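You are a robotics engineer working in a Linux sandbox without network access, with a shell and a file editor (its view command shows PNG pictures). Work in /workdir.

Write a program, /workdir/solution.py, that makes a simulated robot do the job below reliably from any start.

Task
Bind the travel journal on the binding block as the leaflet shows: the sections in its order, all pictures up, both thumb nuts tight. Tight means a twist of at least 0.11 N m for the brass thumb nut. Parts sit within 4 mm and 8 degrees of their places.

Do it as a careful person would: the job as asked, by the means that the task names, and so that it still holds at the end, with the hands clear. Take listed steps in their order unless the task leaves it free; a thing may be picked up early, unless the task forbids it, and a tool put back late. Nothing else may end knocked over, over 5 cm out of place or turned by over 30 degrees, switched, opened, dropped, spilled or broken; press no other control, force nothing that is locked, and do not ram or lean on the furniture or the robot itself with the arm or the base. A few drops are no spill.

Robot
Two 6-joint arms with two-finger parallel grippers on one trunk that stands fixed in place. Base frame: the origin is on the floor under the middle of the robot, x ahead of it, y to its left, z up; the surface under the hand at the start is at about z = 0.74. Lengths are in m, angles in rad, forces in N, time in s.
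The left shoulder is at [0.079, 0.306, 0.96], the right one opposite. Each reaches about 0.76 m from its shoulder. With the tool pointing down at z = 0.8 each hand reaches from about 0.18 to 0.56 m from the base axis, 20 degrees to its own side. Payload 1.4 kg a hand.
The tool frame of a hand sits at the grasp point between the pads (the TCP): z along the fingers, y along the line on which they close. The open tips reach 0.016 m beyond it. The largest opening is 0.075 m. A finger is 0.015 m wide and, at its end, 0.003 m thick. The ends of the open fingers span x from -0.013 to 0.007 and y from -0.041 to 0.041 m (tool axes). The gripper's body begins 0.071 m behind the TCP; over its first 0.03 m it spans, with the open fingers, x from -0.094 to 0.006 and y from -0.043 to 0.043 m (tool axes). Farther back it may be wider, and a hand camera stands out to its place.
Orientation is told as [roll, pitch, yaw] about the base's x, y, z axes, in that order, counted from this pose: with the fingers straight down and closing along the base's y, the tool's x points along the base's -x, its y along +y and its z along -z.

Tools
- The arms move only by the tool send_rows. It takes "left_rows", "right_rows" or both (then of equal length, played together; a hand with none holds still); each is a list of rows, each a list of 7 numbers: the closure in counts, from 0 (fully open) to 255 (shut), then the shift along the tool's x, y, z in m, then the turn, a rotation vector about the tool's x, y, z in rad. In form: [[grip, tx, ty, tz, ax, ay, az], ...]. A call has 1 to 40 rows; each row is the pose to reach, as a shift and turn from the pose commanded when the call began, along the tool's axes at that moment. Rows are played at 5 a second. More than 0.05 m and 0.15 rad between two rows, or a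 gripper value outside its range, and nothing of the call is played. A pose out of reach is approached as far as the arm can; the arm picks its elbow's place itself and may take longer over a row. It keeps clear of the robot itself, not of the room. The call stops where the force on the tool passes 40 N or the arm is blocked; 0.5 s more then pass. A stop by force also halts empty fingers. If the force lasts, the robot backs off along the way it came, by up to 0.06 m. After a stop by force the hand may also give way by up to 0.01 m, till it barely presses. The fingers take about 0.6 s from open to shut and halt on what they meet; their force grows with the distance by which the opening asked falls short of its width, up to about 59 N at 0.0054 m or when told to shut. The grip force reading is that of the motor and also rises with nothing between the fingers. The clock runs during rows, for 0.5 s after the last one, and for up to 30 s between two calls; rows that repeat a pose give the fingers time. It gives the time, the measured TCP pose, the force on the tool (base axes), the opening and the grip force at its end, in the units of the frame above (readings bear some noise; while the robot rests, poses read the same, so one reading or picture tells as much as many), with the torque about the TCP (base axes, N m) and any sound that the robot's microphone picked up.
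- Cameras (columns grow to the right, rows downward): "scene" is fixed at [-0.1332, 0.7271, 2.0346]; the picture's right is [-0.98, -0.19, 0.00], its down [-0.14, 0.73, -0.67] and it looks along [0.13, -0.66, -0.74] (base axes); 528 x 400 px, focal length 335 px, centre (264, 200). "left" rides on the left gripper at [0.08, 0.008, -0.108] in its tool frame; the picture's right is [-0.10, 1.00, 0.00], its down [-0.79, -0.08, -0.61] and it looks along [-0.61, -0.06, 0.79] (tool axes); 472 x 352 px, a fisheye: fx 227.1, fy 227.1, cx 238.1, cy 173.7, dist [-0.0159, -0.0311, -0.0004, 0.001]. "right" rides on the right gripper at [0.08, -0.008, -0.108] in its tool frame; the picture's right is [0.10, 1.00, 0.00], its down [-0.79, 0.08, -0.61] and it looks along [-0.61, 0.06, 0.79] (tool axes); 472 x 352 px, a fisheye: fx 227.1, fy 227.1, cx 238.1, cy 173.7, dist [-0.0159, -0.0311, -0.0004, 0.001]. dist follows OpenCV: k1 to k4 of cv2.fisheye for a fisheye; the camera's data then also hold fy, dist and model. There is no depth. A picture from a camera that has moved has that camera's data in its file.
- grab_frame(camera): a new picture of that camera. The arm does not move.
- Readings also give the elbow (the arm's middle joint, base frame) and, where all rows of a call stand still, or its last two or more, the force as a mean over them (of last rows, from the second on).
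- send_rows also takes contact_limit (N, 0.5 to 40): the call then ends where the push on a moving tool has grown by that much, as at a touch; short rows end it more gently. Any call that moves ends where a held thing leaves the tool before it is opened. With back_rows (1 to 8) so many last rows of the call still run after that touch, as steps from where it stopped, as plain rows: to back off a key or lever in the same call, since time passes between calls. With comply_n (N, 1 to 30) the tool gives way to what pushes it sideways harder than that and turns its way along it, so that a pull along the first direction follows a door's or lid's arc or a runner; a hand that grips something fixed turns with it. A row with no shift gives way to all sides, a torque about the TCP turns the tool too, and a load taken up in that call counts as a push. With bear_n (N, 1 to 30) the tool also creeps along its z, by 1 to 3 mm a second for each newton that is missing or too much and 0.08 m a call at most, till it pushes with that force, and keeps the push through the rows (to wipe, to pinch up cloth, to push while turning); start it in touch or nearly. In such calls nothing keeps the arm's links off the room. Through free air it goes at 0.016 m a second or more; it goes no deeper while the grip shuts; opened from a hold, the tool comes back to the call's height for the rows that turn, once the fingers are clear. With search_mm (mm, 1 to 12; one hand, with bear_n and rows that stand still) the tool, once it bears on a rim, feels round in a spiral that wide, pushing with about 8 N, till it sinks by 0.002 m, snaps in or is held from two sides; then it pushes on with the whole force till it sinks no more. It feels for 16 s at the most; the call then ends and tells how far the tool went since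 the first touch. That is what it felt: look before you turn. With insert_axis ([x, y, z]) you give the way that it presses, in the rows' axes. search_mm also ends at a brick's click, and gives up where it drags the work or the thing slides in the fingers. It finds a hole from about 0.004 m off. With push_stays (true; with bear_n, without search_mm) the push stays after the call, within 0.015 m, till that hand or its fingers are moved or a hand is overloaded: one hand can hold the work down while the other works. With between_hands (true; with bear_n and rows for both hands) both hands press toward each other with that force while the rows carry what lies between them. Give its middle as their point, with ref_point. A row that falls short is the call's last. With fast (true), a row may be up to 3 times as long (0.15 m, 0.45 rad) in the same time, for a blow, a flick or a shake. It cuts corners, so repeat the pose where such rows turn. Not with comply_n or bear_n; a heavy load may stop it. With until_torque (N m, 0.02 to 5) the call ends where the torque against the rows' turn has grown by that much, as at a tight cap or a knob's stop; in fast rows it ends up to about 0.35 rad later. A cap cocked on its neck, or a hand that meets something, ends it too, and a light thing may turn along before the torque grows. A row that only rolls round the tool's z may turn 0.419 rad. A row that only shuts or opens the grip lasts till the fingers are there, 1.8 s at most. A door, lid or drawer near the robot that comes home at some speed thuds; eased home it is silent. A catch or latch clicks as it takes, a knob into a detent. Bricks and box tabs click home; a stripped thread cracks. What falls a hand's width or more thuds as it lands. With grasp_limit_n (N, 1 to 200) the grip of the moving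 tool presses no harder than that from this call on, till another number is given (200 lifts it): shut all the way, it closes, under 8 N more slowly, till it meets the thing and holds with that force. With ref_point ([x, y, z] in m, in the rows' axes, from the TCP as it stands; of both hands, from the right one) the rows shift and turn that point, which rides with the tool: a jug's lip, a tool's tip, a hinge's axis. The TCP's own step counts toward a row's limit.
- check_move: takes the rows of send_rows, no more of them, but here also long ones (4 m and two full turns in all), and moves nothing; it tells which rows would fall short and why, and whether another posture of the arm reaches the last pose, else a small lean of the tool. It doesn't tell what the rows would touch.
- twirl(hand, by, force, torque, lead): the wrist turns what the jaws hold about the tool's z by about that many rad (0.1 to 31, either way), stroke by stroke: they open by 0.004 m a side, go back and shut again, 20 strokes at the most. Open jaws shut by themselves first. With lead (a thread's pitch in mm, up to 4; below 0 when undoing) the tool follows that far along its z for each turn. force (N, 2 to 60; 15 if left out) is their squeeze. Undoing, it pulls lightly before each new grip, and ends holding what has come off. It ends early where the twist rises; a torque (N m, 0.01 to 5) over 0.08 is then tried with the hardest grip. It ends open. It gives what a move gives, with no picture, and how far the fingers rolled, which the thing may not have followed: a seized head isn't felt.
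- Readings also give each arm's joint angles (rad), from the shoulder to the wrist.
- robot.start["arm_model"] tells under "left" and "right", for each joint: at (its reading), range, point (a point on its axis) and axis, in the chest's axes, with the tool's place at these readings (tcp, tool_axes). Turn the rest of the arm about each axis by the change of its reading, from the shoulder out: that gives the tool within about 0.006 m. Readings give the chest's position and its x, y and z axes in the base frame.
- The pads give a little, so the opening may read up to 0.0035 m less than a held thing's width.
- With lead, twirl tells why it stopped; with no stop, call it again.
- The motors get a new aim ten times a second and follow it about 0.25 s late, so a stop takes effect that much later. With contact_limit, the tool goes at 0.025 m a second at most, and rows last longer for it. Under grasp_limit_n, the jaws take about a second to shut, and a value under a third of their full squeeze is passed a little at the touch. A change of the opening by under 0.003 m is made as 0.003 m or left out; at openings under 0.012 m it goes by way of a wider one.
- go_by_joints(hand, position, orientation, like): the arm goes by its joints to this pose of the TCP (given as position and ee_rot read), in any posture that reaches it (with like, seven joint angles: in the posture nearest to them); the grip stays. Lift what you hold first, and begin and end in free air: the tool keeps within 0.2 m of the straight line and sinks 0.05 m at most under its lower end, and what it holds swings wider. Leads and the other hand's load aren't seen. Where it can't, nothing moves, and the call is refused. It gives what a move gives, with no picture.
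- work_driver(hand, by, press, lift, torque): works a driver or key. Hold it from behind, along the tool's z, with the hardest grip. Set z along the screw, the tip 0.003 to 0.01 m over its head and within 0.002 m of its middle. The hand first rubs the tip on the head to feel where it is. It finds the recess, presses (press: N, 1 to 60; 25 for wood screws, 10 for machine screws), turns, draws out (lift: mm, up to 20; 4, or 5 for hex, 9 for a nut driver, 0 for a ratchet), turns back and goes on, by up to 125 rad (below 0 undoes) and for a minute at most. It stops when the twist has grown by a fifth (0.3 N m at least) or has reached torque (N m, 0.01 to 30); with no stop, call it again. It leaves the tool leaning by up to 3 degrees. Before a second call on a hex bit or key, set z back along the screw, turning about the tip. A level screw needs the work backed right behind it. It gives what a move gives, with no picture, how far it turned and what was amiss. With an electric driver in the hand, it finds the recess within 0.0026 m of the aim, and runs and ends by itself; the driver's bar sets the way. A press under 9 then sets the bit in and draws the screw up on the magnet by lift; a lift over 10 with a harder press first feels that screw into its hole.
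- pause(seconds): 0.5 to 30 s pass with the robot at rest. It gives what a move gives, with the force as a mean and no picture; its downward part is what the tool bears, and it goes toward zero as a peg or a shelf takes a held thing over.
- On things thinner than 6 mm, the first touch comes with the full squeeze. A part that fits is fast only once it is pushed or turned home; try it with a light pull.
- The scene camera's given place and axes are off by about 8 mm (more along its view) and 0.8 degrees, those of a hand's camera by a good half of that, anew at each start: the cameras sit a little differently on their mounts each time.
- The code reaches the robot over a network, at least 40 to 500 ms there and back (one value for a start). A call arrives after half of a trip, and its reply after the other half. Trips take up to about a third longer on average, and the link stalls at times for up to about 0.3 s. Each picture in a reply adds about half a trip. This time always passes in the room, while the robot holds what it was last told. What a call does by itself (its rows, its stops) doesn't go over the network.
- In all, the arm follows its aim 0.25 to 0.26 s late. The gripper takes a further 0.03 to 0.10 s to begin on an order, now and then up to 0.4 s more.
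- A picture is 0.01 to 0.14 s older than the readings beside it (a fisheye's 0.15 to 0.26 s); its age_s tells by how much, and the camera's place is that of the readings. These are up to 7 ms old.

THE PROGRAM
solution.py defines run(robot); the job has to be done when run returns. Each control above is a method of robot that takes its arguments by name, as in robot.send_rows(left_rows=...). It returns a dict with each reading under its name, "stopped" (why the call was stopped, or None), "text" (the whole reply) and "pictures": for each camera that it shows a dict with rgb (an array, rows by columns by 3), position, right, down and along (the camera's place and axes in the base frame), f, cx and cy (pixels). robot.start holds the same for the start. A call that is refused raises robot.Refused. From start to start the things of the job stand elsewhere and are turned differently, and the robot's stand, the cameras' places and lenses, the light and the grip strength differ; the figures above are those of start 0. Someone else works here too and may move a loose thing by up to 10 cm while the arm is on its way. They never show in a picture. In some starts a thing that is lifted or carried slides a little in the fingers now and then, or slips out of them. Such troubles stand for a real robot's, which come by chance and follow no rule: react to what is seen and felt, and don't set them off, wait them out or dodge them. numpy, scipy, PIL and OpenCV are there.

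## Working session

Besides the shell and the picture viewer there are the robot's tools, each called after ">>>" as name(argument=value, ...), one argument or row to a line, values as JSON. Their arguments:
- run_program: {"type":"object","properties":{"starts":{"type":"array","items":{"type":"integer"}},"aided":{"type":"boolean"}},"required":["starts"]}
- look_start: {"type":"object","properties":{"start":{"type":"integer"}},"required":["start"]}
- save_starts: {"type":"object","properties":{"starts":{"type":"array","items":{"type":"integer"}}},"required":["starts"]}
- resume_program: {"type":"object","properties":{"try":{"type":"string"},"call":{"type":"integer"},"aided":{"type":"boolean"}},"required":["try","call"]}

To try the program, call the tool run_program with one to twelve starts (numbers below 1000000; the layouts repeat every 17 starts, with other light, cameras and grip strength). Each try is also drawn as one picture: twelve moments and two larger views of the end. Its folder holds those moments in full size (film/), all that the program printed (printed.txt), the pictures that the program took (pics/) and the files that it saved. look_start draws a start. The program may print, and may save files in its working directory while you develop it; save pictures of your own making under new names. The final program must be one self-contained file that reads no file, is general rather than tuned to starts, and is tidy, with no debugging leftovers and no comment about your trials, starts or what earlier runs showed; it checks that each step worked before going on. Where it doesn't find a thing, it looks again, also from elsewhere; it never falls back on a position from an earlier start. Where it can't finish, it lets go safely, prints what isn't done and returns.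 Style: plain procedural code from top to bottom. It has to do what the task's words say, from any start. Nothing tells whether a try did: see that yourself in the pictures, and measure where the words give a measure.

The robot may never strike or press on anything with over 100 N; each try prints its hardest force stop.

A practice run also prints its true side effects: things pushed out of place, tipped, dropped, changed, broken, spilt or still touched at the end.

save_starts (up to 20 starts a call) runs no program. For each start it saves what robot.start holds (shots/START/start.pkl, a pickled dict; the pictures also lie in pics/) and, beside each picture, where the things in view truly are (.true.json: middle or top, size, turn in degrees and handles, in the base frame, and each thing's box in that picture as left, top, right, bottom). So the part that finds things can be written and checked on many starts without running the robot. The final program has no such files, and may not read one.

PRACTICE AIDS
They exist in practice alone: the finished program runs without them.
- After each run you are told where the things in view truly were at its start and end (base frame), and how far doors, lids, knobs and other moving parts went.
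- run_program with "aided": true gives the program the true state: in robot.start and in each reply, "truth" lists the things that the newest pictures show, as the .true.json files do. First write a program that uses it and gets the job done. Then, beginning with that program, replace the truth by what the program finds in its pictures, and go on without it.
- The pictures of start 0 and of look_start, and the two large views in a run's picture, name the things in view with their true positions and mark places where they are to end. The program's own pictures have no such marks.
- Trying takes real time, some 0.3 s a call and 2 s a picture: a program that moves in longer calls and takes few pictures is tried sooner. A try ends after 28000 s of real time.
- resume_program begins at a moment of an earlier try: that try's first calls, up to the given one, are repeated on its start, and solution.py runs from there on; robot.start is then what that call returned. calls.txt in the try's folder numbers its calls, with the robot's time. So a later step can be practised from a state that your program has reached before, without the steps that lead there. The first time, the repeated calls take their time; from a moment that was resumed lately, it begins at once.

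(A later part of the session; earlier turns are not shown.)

```bash
cd /workdir; cat src/45_travel.py src/50_survey.py
```

```text
# ---------------------------------------------------------------- getting about

TRAVEL_Z = 0.845


def along_lines(corners, step):
    return np.vstack([np.linspace(a, b, 2 + int(np.linalg.norm(np.subtract(b, a)) / step))
                      for a, b in zip(corners[:-1], corners[1:])])


FINGER_HULL = along_lines(np.vstack([FINGER_OUTLINE, FINGER_ROOT, FINGER_OUTLINE[:1], FINGER_OUTLINE[-1:]]), 0.007)
BODY_HULL = np.vstack([patch(-0.1, 0.006, -0.044, 0.044, 0.015) + (0, 0, -0.069),
                       patch(0.088, 0.088, -0.022, 0.022, 0.015) + (0, 0, -0.1),
                       patch(0.105, 0.105, -0.022, 0.022, 0.015) + (0, 0, -0.118)])


def hand_points(opening):
    """Points on the hull of the fingers, the gripper and its camera, in the tool's frame."""
    finger = FINGER_HULL + (0, opening / 2, 0)
    return np.vstack([finger, finger * (1, -1, 1), BODY_HULL])


def load_points(arm):
    points = hand_points(arm.opening)
    return points if arm.held is None else np.vstack([points, apply(arm.held.T, arm.held.points)])


def within_reach(arm, T):
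    """The pose drawn toward the shoulder as far as the elbow needs."""
    for _ in range(60):
        q = joints_at(arm, T)
        if q[2] >= JOINT_LOW[2]:
            break
        T = shifted(T, -0.002 * np.array([np.cos(q[0]), np.sin(q[0]), 0]))
    return T


def raised(arm, T, height):
    """The pose lifted till the hand and its load are above the height."""
    return within_reach(arm, shifted(T, UP * max(height - apply(T, load_points(arm))[:, 2].min(), 0)))


def travel(job, arm, goal, height=TRAVEL_Z, rest=2):
    """Goes up, across by the joints and down again; the other arm makes way first."""
    other = job.arms[HANDS[1 - HANDS.index(arm.hand)]]
    if SIDE[arm.hand] * goal[1, 3] < 0.4 and SIDE[other.hand] * tool_of(other)[1, 3] < 0.3:
        park(job, other)
    pace = 0.2 if arm.held is None else 0.14
    start = tool_of(arm)
    first, last = raised(arm, start, height), raised(arm, goal, height)
    q0, q1 = joints_at(arm, first), joints_at(arm, last)
    if joint_room(joints_at(arm, goal)) < -0.06:
        raise RuntimeError("a pose is out of the %s arm's reach" % arm.hand)
    length = max(1.15 * np.linalg.norm(difference(last, first)[:3]), 0.33 * np.abs(q1 - q0).max(),
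                 0.33 * np.linalg.norm(difference(last, first)[3:]), 1e-6)
    path = straight_path(arm, start, first, 0.6 * pace) if first[2, 3] - start[2, 3] > 0.002 else []
    path += [joints_at(arm, raised(arm, tool_at(arm, q0 + share * (q1 - q0)), height)) for share in eased(length, pace / 5)]
    path += straight_path(arm, last, goal, 0.5 * pace) if last[2, 3] - goal[2, 3] > 0.002 else []
    follow(job, arm, path, rest)


def hand_pose(x, y, z, yaw=0.0, pitch=0.0, roll=0.0):
    """A tool pose turned by yaw and then leant about the base's x and y."""
    return pose((x, y, z), turn((roll, pitch, 0)) @ turn((0, 0, yaw)) @ TOOL_DOWN)


def park(job, arm):
    side = SIDE[arm.hand]
    travel(job, arm, hand_pose(0.24, 0.45 * side, 0.93, 0.6 * side), rest=0)


def hand_turn(yaw, tilt, roll=0.0):
    """A tool turned by yaw; tilt then lowers the camera's side and roll one finger."""
    return turn((0, 0, yaw)) @ turn((roll, 0, 0)) @ turn((0, -tilt, 0)) @ TOOL_DOWN


def bearing(arm, point):
    """The direction and level distance of a point from the arm's shoulder."""
    offset = point[:2] - (SHOULDER_X, SIDE[arm.hand] * SHOULDER_Y)
    return np.arctan2(offset[1], offset[0]), np.linalg.norm(offset)


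# ---------------------------------------------------------------- keeping clear of things

TABLE_CELL = 0.003
TABLE_POINTS = np.stack(np.meshgrid(*[np.arange(a, b, TABLE_CELL) for a, b in WORK_AREA.T], [TABLE_Z], indexing="ij"), -1)[:, :, 0]
LIKE_TABLE = like_paint(np.array((110, 117, 91)), 0.5, 1.45, 0.05)


def rest_boxes(name):
    """The floor and the two rails under a plate's first place; the sections' rests join up to racks."""
    half, foot = 0.044 if name in SECTION_PAINTS else 0.035, TABLE_Z - REST_Z
    return [((-0.062, -half, foot), (0.062, half, BOARD_Z - REST_Z)),
            ((-0.059, -half, foot), (-0.047, half, 0)), ((0.047, -half, foot), (0.059, half, 0))]


def obstacles(job, ignore=(), rests=True):
    """The boxes of all that is known to stand on the table."""
    boxes = [(thing.T, box) for name, thing in job.things.items() if name not in ignore for box in boxes_of(name)]
    boxes += [(rest, box) for name, rest in job.rests.items() if rests for box in rest_boxes(name)]
    return Record(into=np.array([inverse(T) for T, _ in boxes]), low=np.array([[box[0]] for _, box in boxes]),
                  high=np.array([[box[1]] for _, box in boxes]))


def clearance(boxes, points):
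    """How far each point is from the nearest box."""
    local = apply(boxes.into, points)
    outside = np.maximum(boxes.low - local, local - boxes.high)
    return (np.linalg.norm(np.maximum(outside, 0), axis=2) + np.minimum(outside.max(2), 0)).min(0)


def hand_fits(boxes, T, gap, spare=0.0):
    """Whether the hand is clear of the table and the boxes; the fingertips may come nearest."""
    local = hand_points(gap)
    points = apply(T, local)
    needed = spare + np.interp(local[:, 2], (-0.06, -0.02, 0.012), (0.008, 0.004, 0.0002))
    low = points[:, 2] < TRAVEL_Z + spare
    return bool((points[:, 2] - TABLE_Z > needed).all() and (clearance(boxes, points[low]) > needed[low]).all())


def note_bare_table(job, view):
    """Adds a view's votes on where the table is bare; a vote against counts less, as a thing hides more than its foot."""
    pixels = project(view, TABLE_POINTS)
    colours = sample(cv2.blur(view.image, (2, 2)), pixels)
    shown = (np.linalg.norm(TABLE_POINTS - view.T[:3, 3], axis=-1) < 0.42) & (sample(view.clear, pixels) > 0.99)
    hues = colours[..., ::2] / (colours[..., 1:2] + 0.01)
    likely = shown & (LIKE_TABLE(colours) > 0.2)
    if likely.sum() > 500:
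        likely &= np.linalg.norm(hues - np.median(hues[likely], 0), axis=-1) < 0.07
        job.bare += np.where(likely, 1, -0.6) * shown


def is_bare(job, points):
    """Whether bare table was seen under each point."""
    cells = np.round((points[..., :2] - WORK_AREA[0]) / TABLE_CELL).astype(int)
    cells = np.clip(cells, 0, np.array(job.bare.shape) - 1)
    return job.bare[cells[..., 0], cells[..., 1]] > 0


def look_at(job, point, away, swing=0.0):
    """A picture with the point in front of a camera, at least this far beyond the fingers."""
    options = []
    for arm in job.arms.values():
        views = [(pose(point - R @ (0.006, 0, gap), R), 1.2 * abs(tilt) + 0.8 * abs(yaw - swing) + 12 * (gap - away))
                 for yaw in np.linspace(-1.5, 1.5, 9) for tilt in (-0.2, 0, 0.2, 0.4, 0.6)
                 for R in [hand_turn(bearing(arm, point)[0] + yaw, tilt)] for gap in away + np.arange(0, 0.3, 0.025)]
        rooms = joint_room(joints_at(arm, np.array([T for T, _ in views])))
        options += [(cost + bearing(arm, point)[1] + 50 * max(0.08 - room, 0), arm, T) for (T, cost), room in zip(views, rooms)]
    boxes = obstacles(job)
    for _, arm, T in sorted(options, key=lambda option: option[0]):
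        if apply(T, hand_points(FULL_OPENING))[:, 2].min() > TABLE_Z + 0.035 and hand_fits(boxes, T, FULL_OPENING, 0.015):
            arm.gap = FULL_OPENING
            travel(job, arm, T)
            view = look(job, arm)
            note_bare_table(job, view)
            return view
    raise RuntimeError("there is no room to look")


# ---------------------------------------------------------------- finding the things

FLAT_THINGS = ["block"] + list(PAINTS)
WASHERS, NUTS = ["first washer", "second washer"], ["first nut", "second nut"]
ROUGH = np.array([0.01, 0.01, 0.01, 0.05, 0.05, 0.1])
CLOSE = np.array([0.004, 0.004, 0.002, 0.01, 0.01, 0.03])


def learn_mount(job, arm):
    """Finds where the camera sits on the hand, with the fingers held up against the wall."""
    side = SIDE[arm.hand]
    for yaw, pitch in ((0.6, -1.1), (0.2, -1.1), (0.8, -0.6)):
        travel(job, arm, pose((0.45, 0.41 * side, 1.13), turn((0, 0, yaw * side)) @ turn((0, pitch, 0)) @ TOOL_DOWN), rest=1)
        mount, support = find_mount(look(job, arm), arm.told_mount, arm.opening)
        if support > 0.8:
            arm.mount = mount
            return
    raise RuntimeError("the %s camera does not show its fingers clearly" % arm.hand)


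def survey_poses(hand):
    side = SIDE[hand]
    return [hand_pose(x, y * side, z, yaw * side, pitch, roll * side) for x, y, z, yaw, pitch, roll in (
        (0.55, 0.38, 0.91, 0.0, -0.35, 0.0), (0.40, 0.38, 0.90, 0.3, 0.0, 0.0), (0.24, 0.36, 0.90, 0.0, 0.1, 0.0),
        (0.24, 0.10, 0.90, -0.5, 0.1, 0.0), (0.40, 0.17, 0.89, 0.0, 0.0, -0.2), (0.56, 0.14, 0.91, -0.2, -0.45, 0.0),
        (0.48, 0.15, 0.89, -1.5, 0.0, 0.0))]


def thing_at(T, level=False, sure=True):
    """What is known of a thing: level if it lies flat at a known height, sure if it needs no new look."""
    return Record(T=T, level=level, sure=sure, on_block=None)


def top_height(name):
    return BLOCK_Z if name == "block" else REST_Z + thickness(name)


def levelled(T, z):
    return flat_pose(T[0, 3], T[1, 3], z, yaw_of(T))


def same_place(A, B, name):
    turned = wrap(yaw_of(A) - yaw_of(B))
    return distance(A, B) < 0.045 and abs(wrap(2 * turned) / 2 if name == "back" else turned) < 0.25


def place_flat_things(job, views):
    """Takes for each thing the place that most views agree on, and calibrates the arms by them."""
    for name in FLAT_THINGS:
        if name in job.things:
            continue
        sightings = [(view, spot_flat(placed(view), name, top_height(name), ROUGH)) for view in views]
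        sightings = [(view, fit) for view, fit in sightings if fit]
        groups = [[(view, fit) for view, fit in sightings if same_place(fit.T, lead.T, name)] for _, lead in sightings]
        if groups:
            group = max(groups, key=lambda g: sum(fit.count * fit.support ** 4 for _, fit in g))
            job.things[name] = thing_at(levelled(max(group, key=lambda s: s[1].count)[1].T, top_height(name)), level=True)
            for view, fit in group:
                if abs(wrap(yaw_of(fit.T) - yaw_of(job.things[name].T))) < 1:
                    note_sighting(job, view, fit, job.things[name])
    calibrate(job, 5)
    job.sightings = []
    for view in views:
        for name, thing in job.things.items():
            fit = fit_outline(placed(view), thing.T, outline_of(name), CLOSE, (4, 2.5, 2))
            if fit.support > 0.6 and fit.seen > 0.45 and distance(view.T, thing.T) < 0.35:
                note_sighting(job, view, fit, thing)
    calibrate(job, 3)


def survey_views(job, offset=(0, 0, 0)):
    views = []
    for arm in job.arms.values():
        arm.gap = FULL_OPENING
        for T in survey_poses(arm.hand):
            travel(job, arm, within_reach(arm, shifted(T, offset)))
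            views.append(look(job, arm))
    return views


def past_load(view):
    """The view without what the held thing hides."""
    held = view.arm.held
    return view if held is None else without(view, apply(tool_at(view.arm, view.q) @ held.T, corners_of(held.name)))


def past_things(job, view, names):
    """The view without what these things hide."""
    for name in names:
        view = without(view, apply(job.things[name].T, corners_of(name)))
    return view


def small_places(job, views, kind, hidden):
    """Where the views show parts of this kind, apart from the hidden things."""
    views = [past_things(job, view, hidden) for view in views]
    return agreed_places([(view, fit) for view in views for fit in spot_small(view, kind)], kind)


def read_order(job, views):
    """The sections from the bottom up, by the numbered colours on the block."""
    names, misses = list(SECTION_PAINTS), np.zeros((len(SWATCHES), len(SECTION_PAINTS)))
    for view in views:
        fit = fit_outline(view, job.things["block"].T, outline_of("block"), CLOSE, (4, 2.5, 2))
        for k, swatch in enumerate(SWATCHES if fit.support > 0.6 else ()):
            points = apply(fit.T, swatch + patch(-0.003, 0.003, -0.002, 0.002, 0.002))
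            colour = colour_at(view, points)
            if colour is not None and np.linalg.norm(points[0] - view.T[:3, 3]) < 0.33:
                unlike = paint_misses(colour)
                misses[k] += [np.log1p(unlike[name]) for name in names]
    if (misses.sum(1) == 0).any():
        raise RuntimeError("the order of the sections cannot be read")
    return [names[k] for k in linear_sum_assignment(misses)[1]]


def survey(job):
    """Calibrates the arms and finds the things."""
    for arm in job.arms.values():
        pin_command(job, arm)
    for arm in job.arms.values():
        learn_mount(job, arm)
    views = []
    for offset in ((0, 0, 0), (0.05, -0.04, 0.02), (-0.03, 0.05, -0.01)):
        views += survey_views(job, offset)
        place_flat_things(job, views)
        missing = [name for name in FLAT_THINGS if name not in job.things]
        if not missing:
            break
    if missing:
        raise RuntimeError("not found: " + ", ".join(missing))
    job.rests = {name: levelled(job.things[name].T, REST_Z) for name in PAINTS}
    for view in views:
        note_bare_table(job, placed(view))
    for kind, names in (("bar", ["bar"]), ("nut", NUTS), ("washer", WASHERS)):
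        for name, place in zip(names, small_places(job, views, kind, list(job.things))):
            job.things[name] = thing_at(place.T, sure=False)
    job.order = read_order(job, views + [look_at(job, job.things["block"].T[:3, 3], 0.08)])


def new_job(robot):
    return Record(robot=robot, arms={hand: new_arm(hand, robot.start) for hand in HANDS}, sightings=[],
                  errors=np.zeros(30), things={}, rests={}, bare=np.zeros(TABLE_POINTS.shape[:2]), failed_grasps=[])
```

```bash
cd /workdir; cat src/52_finding.py src/55_grasps.py
```

```text
# ---------------------------------------------------------------- looking again

def fits_well(fit, seen=0.4):
    return fit.support > 0.6 and fit.seen > seen


def lean_of(T):
    return np.arccos(np.clip(T[2, 2], -1, 1))


def hole_contrast(view, T):
    """How much a plate's holes stand out from it, or None if they are out of sight."""
    contrasts = []
    for hole in HOLES:
        inner, outer = (colour_at(view, apply(T, hole + ring(radius, 0))) for radius in (0.0015, 0.006))
        if inner is not None and outer is not None:
            contrasts.append(np.linalg.norm(inner - outer) / (np.linalg.norm(outer) + 20))
    return np.mean(contrasts) if contrasts else None


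def holes_first(view, T):
    """The pose of a plain plate, turned round if its holes show at the other end."""
    turned = T @ flat_pose(0, 0, 0, np.pi)
    here, there = hole_contrast(view, T), hole_contrast(view, turned)
    return turned if here is not None and there is not None and there > 2 * here + 0.08 else T


def see(job, view, name, outline=None, seen=0.4):
    """A thing's pose as this view has it, if it is about where it was last; the arms learn from the sighting."""
    thing, outline = job.things[name], outline or outline_of(name)
    if name not in FLAT_THINGS:
        fit = fit_small(view, thing.T, kind_of(name), STANDING * (0.5, 0.5, 0.5, 1, 1, 1))
        return fit.T if fit.merit > 0.4 else None
    fit = fit_outline(view, thing.T, outline, STANDING * (1, 1, 0.5, 1, 1, 0.6), (8, 5, 3, 2, 2))
    if not fits_well(fit, seen):
        return None
    if not thing.level:
        return fit.T
    free = fit_outline(view, fit.T, outline, 3 * CLOSE, (3, 2))
    if distance(fit.T, thing.T) > 0.004 or abs(wrap(yaw_of(fit.T) - yaw_of(thing.T))) > 0.02:
        thing = job.things[name] = thing_at(levelled(fit.T, thing.T[2, 3]), level=True)
    note_sighting(job, view, free, thing)
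    calibrate(job, 1)
    fit = fit_outline(placed(view), thing.T, outline, STANDING * (1, 1, 0.5, 1, 1, 0.6), (4, 2.5, 2))
    return levelled(fit.T, fit.T[2, 3])


def resting(T, kind):
    """A small part's pose, moved to the nearest height at which such a part rests."""
    floors = (TABLE_Z, BOARD_Z, PEG_Z) if kind == "washer" else (TABLE_Z, BOARD_Z)
    steps = np.array(floors) - TABLE_Z + table_height(T, kind) - T[2, 3]
    step = steps[np.abs(steps).argmin()]
    return shifted(T, UP * step) if abs(step) < 0.0045 else T


def inspect_small(job, name):
    """Looks at a small part from two sides; False if it is not to be seen near its last place."""
    kind, thing, sightings = kind_of(name), job.things[name], []
    others = [other for other in job.things if other != name and other not in FLAT_THINGS]
    for swing in (-0.75, 0.75, 0):
        middle = apply(thing.T, corners_of(name).mean(0))
        view = past_things(job, look_at(job, middle, 0.07 if kind == "bar" else 0.05, swing), others)
        fits = [fit_small(view, thing.T, kind)] + spot_small(past_things(job, view, FLAT_THINGS), kind)
        fit = max(fits, key=lambda fit: fit.merit - 2 * distance(fit.T, thing.T))
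        if fit.merit > 0.5 and distance(fit.T, thing.T) < 0.16:
            sightings.append((view, fit))
            place = agreed_places(sightings, kind)[0]
            thing.T = resting(place.T, kind)
            if (place.misses < 0.004).sum() > 1:
                if kind == "bar":
                    for view, _ in sightings[-2:]:
                        thing.T = fit_small(view, thing.T, kind, (0.001, 0.001, 0.001, 0.03, 0.03, 0.03)).T
                return True
        elif not sightings and swing > 0:
            break
    return False


def plate_places(view, name, heights):
    """The poses at which a picture shows this plate."""
    fits = [spot_flat(view, name, z, 2 * ROUGH) for z in heights]
    return sorted([fit for fit in fits if fit], key=lambda fit: -fit.count)


def inspect_plate(job, name):
    """Looks at a plate from above; False if it is not to be seen near its last place."""
    for swing in (0, 0.75):
        last = job.things[name].T
        view = look_at(job, last[:3, 3], 0.09, swing)
        fit = fit_outline(view, last, outline_of(name), ROUGH, (10, 7, 5, 3, 2, 2))
        fits = [fit] if fit.support > 0.7 and fit.seen > 0.55 else plate_places(view, name, (last[2, 3], REST_Z))
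        if fits:
            T = holes_first(view, fits[0].T) if name == "back" else fits[0].T
            tops = [floor + thickness(name) for floor in (REST_Z, TABLE_Z) if abs(floor + thickness(name) - T[2, 3]) < 0.003]
            level = bool(tops) and lean_of(T) < 0.03
            job.things[name] = thing_at(levelled(slid_to(view, T, tops[0]), tops[0]) if level else T, level)
            if distance(T, last) < 0.05:
                return True
    return False


def views_round(job, point):
    return [look_at(job, point + offset, 0.12, swing) for offset, swing in (
        ((0, 0, 0), 0), ((-0.03, 0.06, 0), 1.1), ((-0.03, -0.06, 0), -1.1), ((-0.1, 0, 0), 0))]


def likely_places(job, views, name):
    if name in PAINTS:
        fits = [fit for view in views for fit in plate_places(view, name, (TABLE_Z + 0.01, BLOCK_Z + 0.015))]
        return [fit.T for fit in sorted(fits, key=lambda fit: -fit.count)[:2]]
    others = [other for other in job.things if other != name]
    places = small_places(job, views, kind_of(name), others)[:2]
    places += small_places(job, views, kind_of(name), [other for other in others if other not in FLAT_THINGS])[:2]
    return [place.T for place in places if place.weight > 0.4]


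def find(job, name):
    """Makes sure where a thing is: it looks where the thing was, then round that place, then everywhere."""
    inspect = inspect_plate if name in PAINTS else inspect_small
    if name in job.things and (job.things[name].sure or inspect(job, name)):
        job.things[name].sure = True
        return
    last = job.things.pop(name, None)
    for search in range(0 if last else 1, 3):
        views = survey_views(job, (0.05 * (search - 1), 0, 0)) if search else views_round(job, np.r_[last.T[:2, 3], REST_Z])
        for T in likely_places(job, views, name):
            job.things[name] = thing_at(T)
            if inspect(job, name):
                return
            del job.things[name]
    raise RuntimeError("the %s is not to be found" % name)


def stack_height(job):
    return sum(thickness(name) for name, thing in job.things.items() if name in PAINTS and thing.on_block is not None)


def note_on_block(job, name, T):
    """Notes that a part has its place, given in the block's frame."""
    job.things[name] = thing_at(job.things["block"].T @ T)
    job.things[name].on_block = T


def see_block(job, view):
    """The block's pose as this view has it; what lies on the block goes with it."""
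    loaded = "bar" in job.things and job.things["bar"].on_block is not None
    clear = past_load(view)
    if loaded:
        clear = without(clear, apply(job.things["block"].T, box_corners((-0.087, -0.031, 0), (0.087, 0.031, stack_height(job)))))
    B = see(job, clear, "block", block_outline(not loaded), 0.15)
    placed(view)
    for thing in job.things.values():
        if thing.on_block is not None:
            thing.T = job.things["block"].T @ thing.on_block
    return B


def find_block(job):
    """Finds the block again, by the top plate once it bears one."""
    stack = [name for name, thing in job.things.items() if name in PAINTS and thing.on_block is not None]
    top = max(stack, key=lambda name: job.things[name].on_block[2, 3]) if stack else "block"
    for swing, away in ((0, 0.1), (0.75, 0.14), (-0.75, 0.14)):
        view = look_at(job, job.things[top].T[:3, 3], away, swing)
        if see_block(job, view) is not None:
            job.things["block"].sure = True
            return
        fit = spot_flat(view, top, job.things[top].T[2, 3], CLOSE)
        if fit:
            turned = abs(wrap(yaw_of(fit.T) - yaw_of(job.things["block"].T))) > np.pi / 2
            job.things["block"] = thing_at(levelled(fit.T @ flat_pose(0, 0, 0, np.pi * turned), BLOCK_Z), level=True)
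    raise RuntimeError("the block is not to be found")


# ---------------------------------------------------------------- choosing a grasp

PAD_POINT = np.array([-0.001, 0, 0.0105])
GRIP_FORCE = {"plate": 25, "bar": 25, "washer": 15, "nut": 15}


def grasp(point, yaw, tilt, roll, width, cost=0.0, lowest=None, spare=0.013):
    """A tool pose in an upright frame with the pads' ends round a point; the higher fingertip may be set to a height."""
    R = hand_turn(yaw, tilt, roll)
    T = pose(point - R @ PAD_POINT, R)
    if lowest is not None:
        tips = [apply(T, [(0.005, y, TIP_DEPTH), (-0.0058, y, TIP_DEPTH)])[:, 2].min() for y in (width / 2, -width / 2)]
        T = shifted(T, UP * (lowest - max(tips)))
    return Record(T=T, point=np.array(point, float), width=width, gap=min(width + spare, FULL_OPENING), cost=cost, tilt=tilt)


def plate_grasps(name):
    """Grasps across the plate's width, by its long edges; the shallow ones are for a plate on a flat top."""
    grasps = []
    for yaw in (0, np.pi):
        for u in (-0.073, -0.033, -0.018, 0, 0.018, 0.033, 0.073):
            for tilt in np.radians((-33, -24, -12, 0, 12, 24, 33, 39)):
                cost = abs(u + 0.015) * 8 + 0.6 * abs(tilt) + (0.7 if yaw else 0) + (abs(u) > 0.05)
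                grasps.append(grasp((u, 0, 0), yaw, tilt, 0, 2 * PLATE_HALF[1], cost + 3 + 3 * abs(tilt), 0.0005 - thickness(name)))
                for roll in np.radians((0, -3, 3, -6, 6, -9, 9, -12, 12)):
                    lowest = -thickness(name) - 0.002 - 0.002 * abs(np.sin(tilt)) + 0.01 * abs(roll)
                    grasps.append(grasp((u, 0, 0), yaw, tilt, roll, 2 * PLATE_HALF[1], cost + 9 * abs(roll), lowest))
    return grasps


def bar_grasps():
    """Grasps across both posts of the standing bar, or by one of them."""
    tilts = np.radians(np.arange(-32, 57, 8))
    both = [grasp((0, 0, 0.04), yaw, tilt, roll, 2 * (POST_Y + POST_RADIUS), abs(tilt - 0.15) + 9 * abs(roll), spare=0.018)
            for yaw in (0, np.pi) for tilt in tilts for roll in (0, -0.08, 0.08)]
    return both + [grasp((0, y, 0.04), yaw, tilt, 0, 2 * POST_RADIUS, 2 + abs(tilt), spare=0.016)
                   for y in (POST_Y, -POST_Y) for yaw in np.arange(12) * np.pi / 6 for tilt in tilts]


def ring_grasps(radius, lowest):
    """Grasps across a standing nut or washer."""
    return [grasp((0, 0, 0), yaw, tilt, roll, 2 * radius, 1.5 * abs(tilt) + 9 * abs(roll), lowest)
            for yaw in np.arange(24) * np.pi / 12 for tilt in np.radians((-20, -10, 0, 10, 20, 30, 37, 43, 48))
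            for roll in ((0, -0.15, 0.15) if tilt > 0.6 else (0,))]


def lying_grasps(name, T):
    """Grasps along the level y axis of a bar or nut that lies on its side; round one post or a nut, they may roll far."""
    floor = TABLE_Z + T[2, 3] - table_height(T, kind_of(name))
    rolls = np.radians((0, -10, 10, -20, 20, -30, 30))
    holds = [((0, 0, 0), 2 * NUT_RADIUS, 0, rolls[:5])]
    if name == "bar":
        holds = [((0, 0, 0.028), 2 * (POST_Y + POST_RADIUS), 0, (0, -0.07, 0.07))]
        holds += [((0, y, z), 2 * POST_RADIUS, 2, rolls) for y in (POST_Y, -POST_Y) for z in (0.018, 0.03)]
    grasps = []
    for point, width, cost, rolls in holds:
        for side, tilt, roll in product((np.pi / 2, -np.pi / 2), np.radians(np.arange(-35, 46, 5)), rolls):
            g = grasp(apply(T, point), np.arctan2(T[1, 1], T[0, 1]) + side, tilt, roll, width, cost + 4 * abs(roll), spare=0.011)
            g.T = inverse(T) @ shifted(g.T, UP * (floor + 0.0008 - apply(g.T, hand_points(g.gap)[:2 * len(FINGER_HULL)])[:, 2].min()))
            g.point = np.array(point, float)
            if apply(inverse(g.T), point)[2] < TIP_DEPTH - 0.002:
                grasps.append(g)
    return grasps


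def is_lying(T):
    return abs(T[2, 2]) < 0.7


def grasps_for(name, T):
    kind = kind_of(name)
    if kind == "plate":
        return plate_grasps(name)
    if is_lying(T):
        return lying_grasps(name, T)
    if kind == "washer":
        on_peg = abs(T[2, 3] - PEG_Z - WASHER_HEIGHT / 2) < 0.001
        return ring_grasps(WASHER_RADIUS, -0.006 if on_peg else 0.0003 - WASHER_HEIGHT / 2)
    return bar_grasps() if kind == "bar" else ring_grasps(NUT_RADIUS, -0.0045)


def strain(arm, poses, rise):
    """What it costs the arm to be at these poses and a little above them; infinite where it cannot."""
    joints = np.array([joints_at(arm, shifted(poses, UP * z)) for z in (0, rise)])
    room, bend = joint_room(joints).min(0), joints[..., 2].min(0) - JOINT_LOW[2]
    across = np.maximum(-SIDE[arm.hand] * joints[0, ..., 0] - 0.85, 0)
    return np.where(room < 0, np.inf, 0.6 * np.exp(-np.abs(bend) / 0.25) + 0.5 * np.exp(-np.abs(room) / 0.1) + 12 * across)


def doubts(job, name, T, grasps):
    """What speaks against each grasp: that it failed before, or that the hand comes low over unknown things."""
    poses = T @ np.array([g.T for g in grasps])
    costs = np.zeros(len(grasps))
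    for failed in job.failed_grasps:
        near = np.linalg.norm(poses[:, :3, 3] - failed[:3, 3], axis=1) < 0.012
        costs += 1.5 * near * (np.abs(poses[:, :3, 1] @ failed[:3, 1]) > 0.85) * (poses[:, :3, 2] @ failed[:3, 2] > 0.97)
    if name not in PAINTS and T[2, 3] < table_height(T, kind_of(name)) + 0.003:
        points = apply(poses, hand_points(grasps[0].gap))
        local, corners = apply(inverse(T), points), corners_of(name)
        own = ((local > corners.min(0) - 0.003) & (local < corners.max(0) + 0.003)).all(-1)
        costs += np.minimum(0.1 * ((points[..., 2] < TABLE_Z + 0.021) & ~own & ~is_bare(job, points)).sum(1), 1.5)
    return costs


def plan_move(job, name, T, grasps, goals, rise, arms=None):
    """The cheapest arm, grasp and goal that take a thing from pose T (None if it is held) to one of the goals, or None."""
    if not goals:
        return None
    arms = arms or list(job.arms.values())
    holds, ends = np.array([g.T for g in grasps]), np.array([goal.T for goal in goals])
    own_costs = np.array([g.cost for g in grasps]) + (0 if T is None else doubts(job, name, T, grasps))
    slants = np.array([max(abs(g.tilt) - 0.3, 0) for g in grasps])[:, None] * [goal.slant_cost for goal in goals]
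    costs = np.full((len(arms), len(grasps), len(goals)), np.inf)
    for k, arm in enumerate(arms):
        first = own_costs + (0 if T is None else strain(arm, T @ holds, 0.015))
        able = np.isfinite(first)
        costs[k, able] = first[able, None] + strain(arm, ends @ holds[able, None], rise) + slants[able] + [goal.cost for goal in goals]
    boxes, fitting, tests = obstacles(job, [name]), {}, 0
    first_boxes = obstacles(job) if name == "bar" else boxes
    for index in np.argsort(costs, axis=None)[:np.isfinite(costs).sum()]:
        k, i, j = np.unravel_index(index, costs.shape)
        if i not in fitting:
            fitting[i] = T is None or hand_fits(first_boxes, T @ holds[i], grasps[i].gap)
        tests += fitting[i]
        if fitting[i] and hand_fits(boxes, ends[j] @ holds[i], grasps[i].gap):
            return Record(arm=arms[k], grasp=grasps[i], goal=goals[j], cost=costs[k, i, j])
        if tests > 3000:
            break
    return None


def goal_at(T, cost=0.0, slant_cost=0.0, floor=None):
    """A pose to bring a thing to; floor is the height of what it is put down on, if it is a stop on the way."""
    return Record(T=T, cost=cost, slant_cost=slant_cost, floor=floor)


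def outline_points(name):
    return np.vstack([border(low[0], high[0], low[1], high[1], 0.008) + (0, 0, z)
                      for low, high in boxes_of(name) for z in np.linspace(low[2], high[2], 2 + int((high[2] - low[2]) / 0.01))])


def spare_places(job, name, T):
    """Goals where a thing can be put down to be taken anew, by the arm that is nearer to the posts."""
    block = job.things["block"].T
    posts = apply(block, POCKET[:3, 3])
    next_arm = min(job.arms.values(), key=lambda arm: bearing(arm, posts)[1])
    boxes = obstacles(job, [name], rests=False)

    def remoteness(point):
        return 20 * max(bearing(next_arm, point)[1] - 0.45, 0) + 20 * max(0.27 - bearing(next_arm, point)[1], 0)

    empty = [rest for rest in job.rests.values() if clearance(boxes, apply(rest, patch(-0.085, 0.085, -0.028, 0.028, 0.014) + 0.002 * UP)).min() > 0.005]
    if name in PAINTS:
        poses = [rest @ flat_pose(0, 0, thickness(name) + 0.001, yaw) for rest in empty for yaw in (0, np.pi)]
        return [goal_at(P, remoteness(P[:3, 3]) / 2 + 0.3 * abs(wrap(yaw_of(P) - yaw_of(block))), floor=REST_Z) for P in poses]
    size = 0.05 if name == "bar" else 0.03
    room = cv2.distanceTransform(np.pad(job.bare > 0, 1).astype(np.uint8), cv2.DIST_L2, 5)[1:-1, 1:-1] * TABLE_CELL
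    points = TABLE_POINTS[::5, ::5][(room > size)[::5, ::5]]
    points = list(points[clearance(obstacles(job, [name]), points) > size]) + [rest[:3, 3] + (BOARD_Z - REST_Z) * UP for rest in empty]
    chosen = []
    for point in sorted(points, key=lambda p: remoteness(p) + max(bearing(arm, p)[1] for arm in job.arms.values()))[:400]:
        if all(np.linalg.norm(point - other) > 0.06 for other in chosen):
            chosen.append(point)
    stances = [(np.eye(4), 0)]
    if is_lying(T):
        stances = [(pose(R=turn((0, lean + flip, 0))), 3 * abs(lean)) for lean in (0, -0.15, 0.15, -0.3, 0.3)
                   for flip in ((0,) if name == "bar" else (0, np.pi))] + [(pose(R=(LYING_BAR if name == "bar" else LYING_NUT)[:3, :3]), 4)]
    goals = []
    for point in chosen[:12]:
        for stance, cost in stances:
            height = 0.005 - apply(stance, corners_of(name))[:, 2].min()
            goals += [goal_at(flat_pose(*(point + UP * height), yaw) @ stance, cost + remoteness(point) / 2, floor=point[2])
                      for yaw in np.arange(18) * np.pi / 9]
    return goals


# ---------------------------------------------------------------- sliding far things nearer

FINGER_ROOM = 0.02


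def borne(job, T):
    """Whether a plate's middle is well over the rails of the rests."""
    offsets = [v for u, v, _ in (apply(inverse(rest), T[:3, 3]) for rest in job.rests.values()) if abs(u) < 0.025 and abs(v) < 0.1]
    return bool(offsets) and min(offsets) < 0.02 and max(offsets) > -0.02


def pushed(T, contact, direction, length):
    """Where a plate gets to when a point of it is pushed along, as friction spread over it makes it turn."""
    for _ in range(int(round(length / 0.0025))):
        lever = T[:3, :3] @ contact
        spin = UP * np.cross(lever, 0.0025 * direction)[2] / (0.052 ** 2 + lever @ lever)
        T = nudged(T, np.r_[0.0025 * direction - np.cross(spin, lever), spin])
    return T


def free_way(job, name, contact, direction, length):
    """How far a thing can be pushed, and the loose plate that has to go ahead of it, if there is one."""
    T = job.things[name].T
    racked = name in PAINTS and borne(job, T)
    movable = [other for other, thing in job.things.items() if racked and other in PAINTS and other != name and thing.on_block is None
               and abs((thing.T[:3, 3] - T[:3, 3]) @ T[:3, 0]) < 0.03 and 0 < (thing.T[:3, 3] - T[:3, 3]) @ direction < 0.25]
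    boxes, corners = obstacles(job, [name] + movable, rests=not racked), corners_of(name)
    way = 0.0
    for step in np.arange(0.005, length + 0.005, 0.005):
        moved = pushed(T, contact, direction, step)
        ahead = apply(moved, outline_points(name)) + (0.014 if racked else 0.003) * direction
        new = clearance(Record(into=inverse(T)[None], low=corners.min(0) - 0.005, high=corners.max(0) + 0.005), ahead) > 0
        if clearance(boxes, ahead).min() < 0.001:
            break
        if not (borne(job, moved) if racked else is_bare(job, ahead[new]).sum() >= 0.95 * new.sum()):
            break
        way = step
    return way, min(movable, key=lambda other: distance(job.things[other].T, T), default=None)


def plan_slide(job, name):
    """The slide that brings a thing nearest to a handy distance from a shoulder, or None.

    A plate on a short rest cannot go far; its nearer end is swung round instead.
    """
    T = job.things[name].T
    middle = apply(T, corners_of(name).mean(0))
    arm = min(job.arms.values(), key=lambda arm: bearing(arm, middle)[1])
    angle, away = bearing(arm, middle)
    handy = 0.51 if name in PAINTS else 0.56
    directions = [-turn((0, 0, angle + off))[:, 0] for off in (0, 0.35, -0.35, 0.7, -0.7)]
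    contact, length = np.zeros(3), min((away - handy) / 0.9, 0.15)
    if name in PAINTS and borne(job, T):
        inward = directions[0]
        directions = [unit(T[:3, 1] * (1, 1, 0)) * np.sign(T[:3, 1] @ inward)]
        if not borne(job, shifted(T, 0.045 * directions[0])):
            contact, length = np.array([0.07 * np.sign(T[:3, 0] @ inward), 0, 0]), min(length, 0.04)
    options = []
    for direction in directions if away > handy + 0.015 else ():
        way, _ = free_way(job, name, contact, direction, length)
        options.append(Record(contact=contact, direction=direction, length=way, short=bearing(arm, middle + way * direction)[1] - handy))
    return min((option for option in options if option.length > 0.012), key=lambda option: option.short, default=None)


def plan_hook(job, name, contact, direction, length):
    """The arm, and the poses between which its shut fingertips push a thing from behind."""
    T = job.things[name].T
    points = apply(T, outline_points(name))
    middle = apply(T, contact + (0, 0, 0.014 * (name == "bar")))
    in_line = np.abs((points - middle) @ np.cross(direction, UP)) < 0.012
    behind = -((points[in_line] - middle) @ direction).min()
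    bottom, top = points[in_line, 2].min(), points[in_line, 2].max()
    boxes, options = obstacles(job, [name]), []
    for lean, yaw, (depth, margin, cost) in product(np.radians(np.arange(0, 59, 3)), (np.pi / 2, -np.pi / 2),
                                                    ((1, 0.005, 0), (0.65, 0.001, 1))):
        R = turn(-lean * np.cross(direction, UP)) @ hand_turn(np.arctan2(-direction[1], -direction[0]) + yaw, 0)
        hull = hand_points(0) @ R.T
        height = top - depth * (top - max(bottom - 0.001, TABLE_Z + 0.002)) - hull[:, 2].min()
        front = (hull[hull[:, 2] + height < top + 0.001] @ direction).max()
        touch = np.r_[middle[:2], height] - (behind + front) * direction
        first, last = pose(touch - margin * direction, R), pose(touch + length * direction, R)
        options += [Record(arm=arm, first=first, last=last, cost=cost + 2 * lean + strain(arm, np.array([first, last]), 0.01).sum())
                    for arm in job.arms.values()]
    for option in sorted(options, key=lambda option: option.cost):
        if np.isfinite(option.cost) and all(hand_fits(boxes, P, 0) for P in (option.first, option.last)):
            return option
    return None
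```

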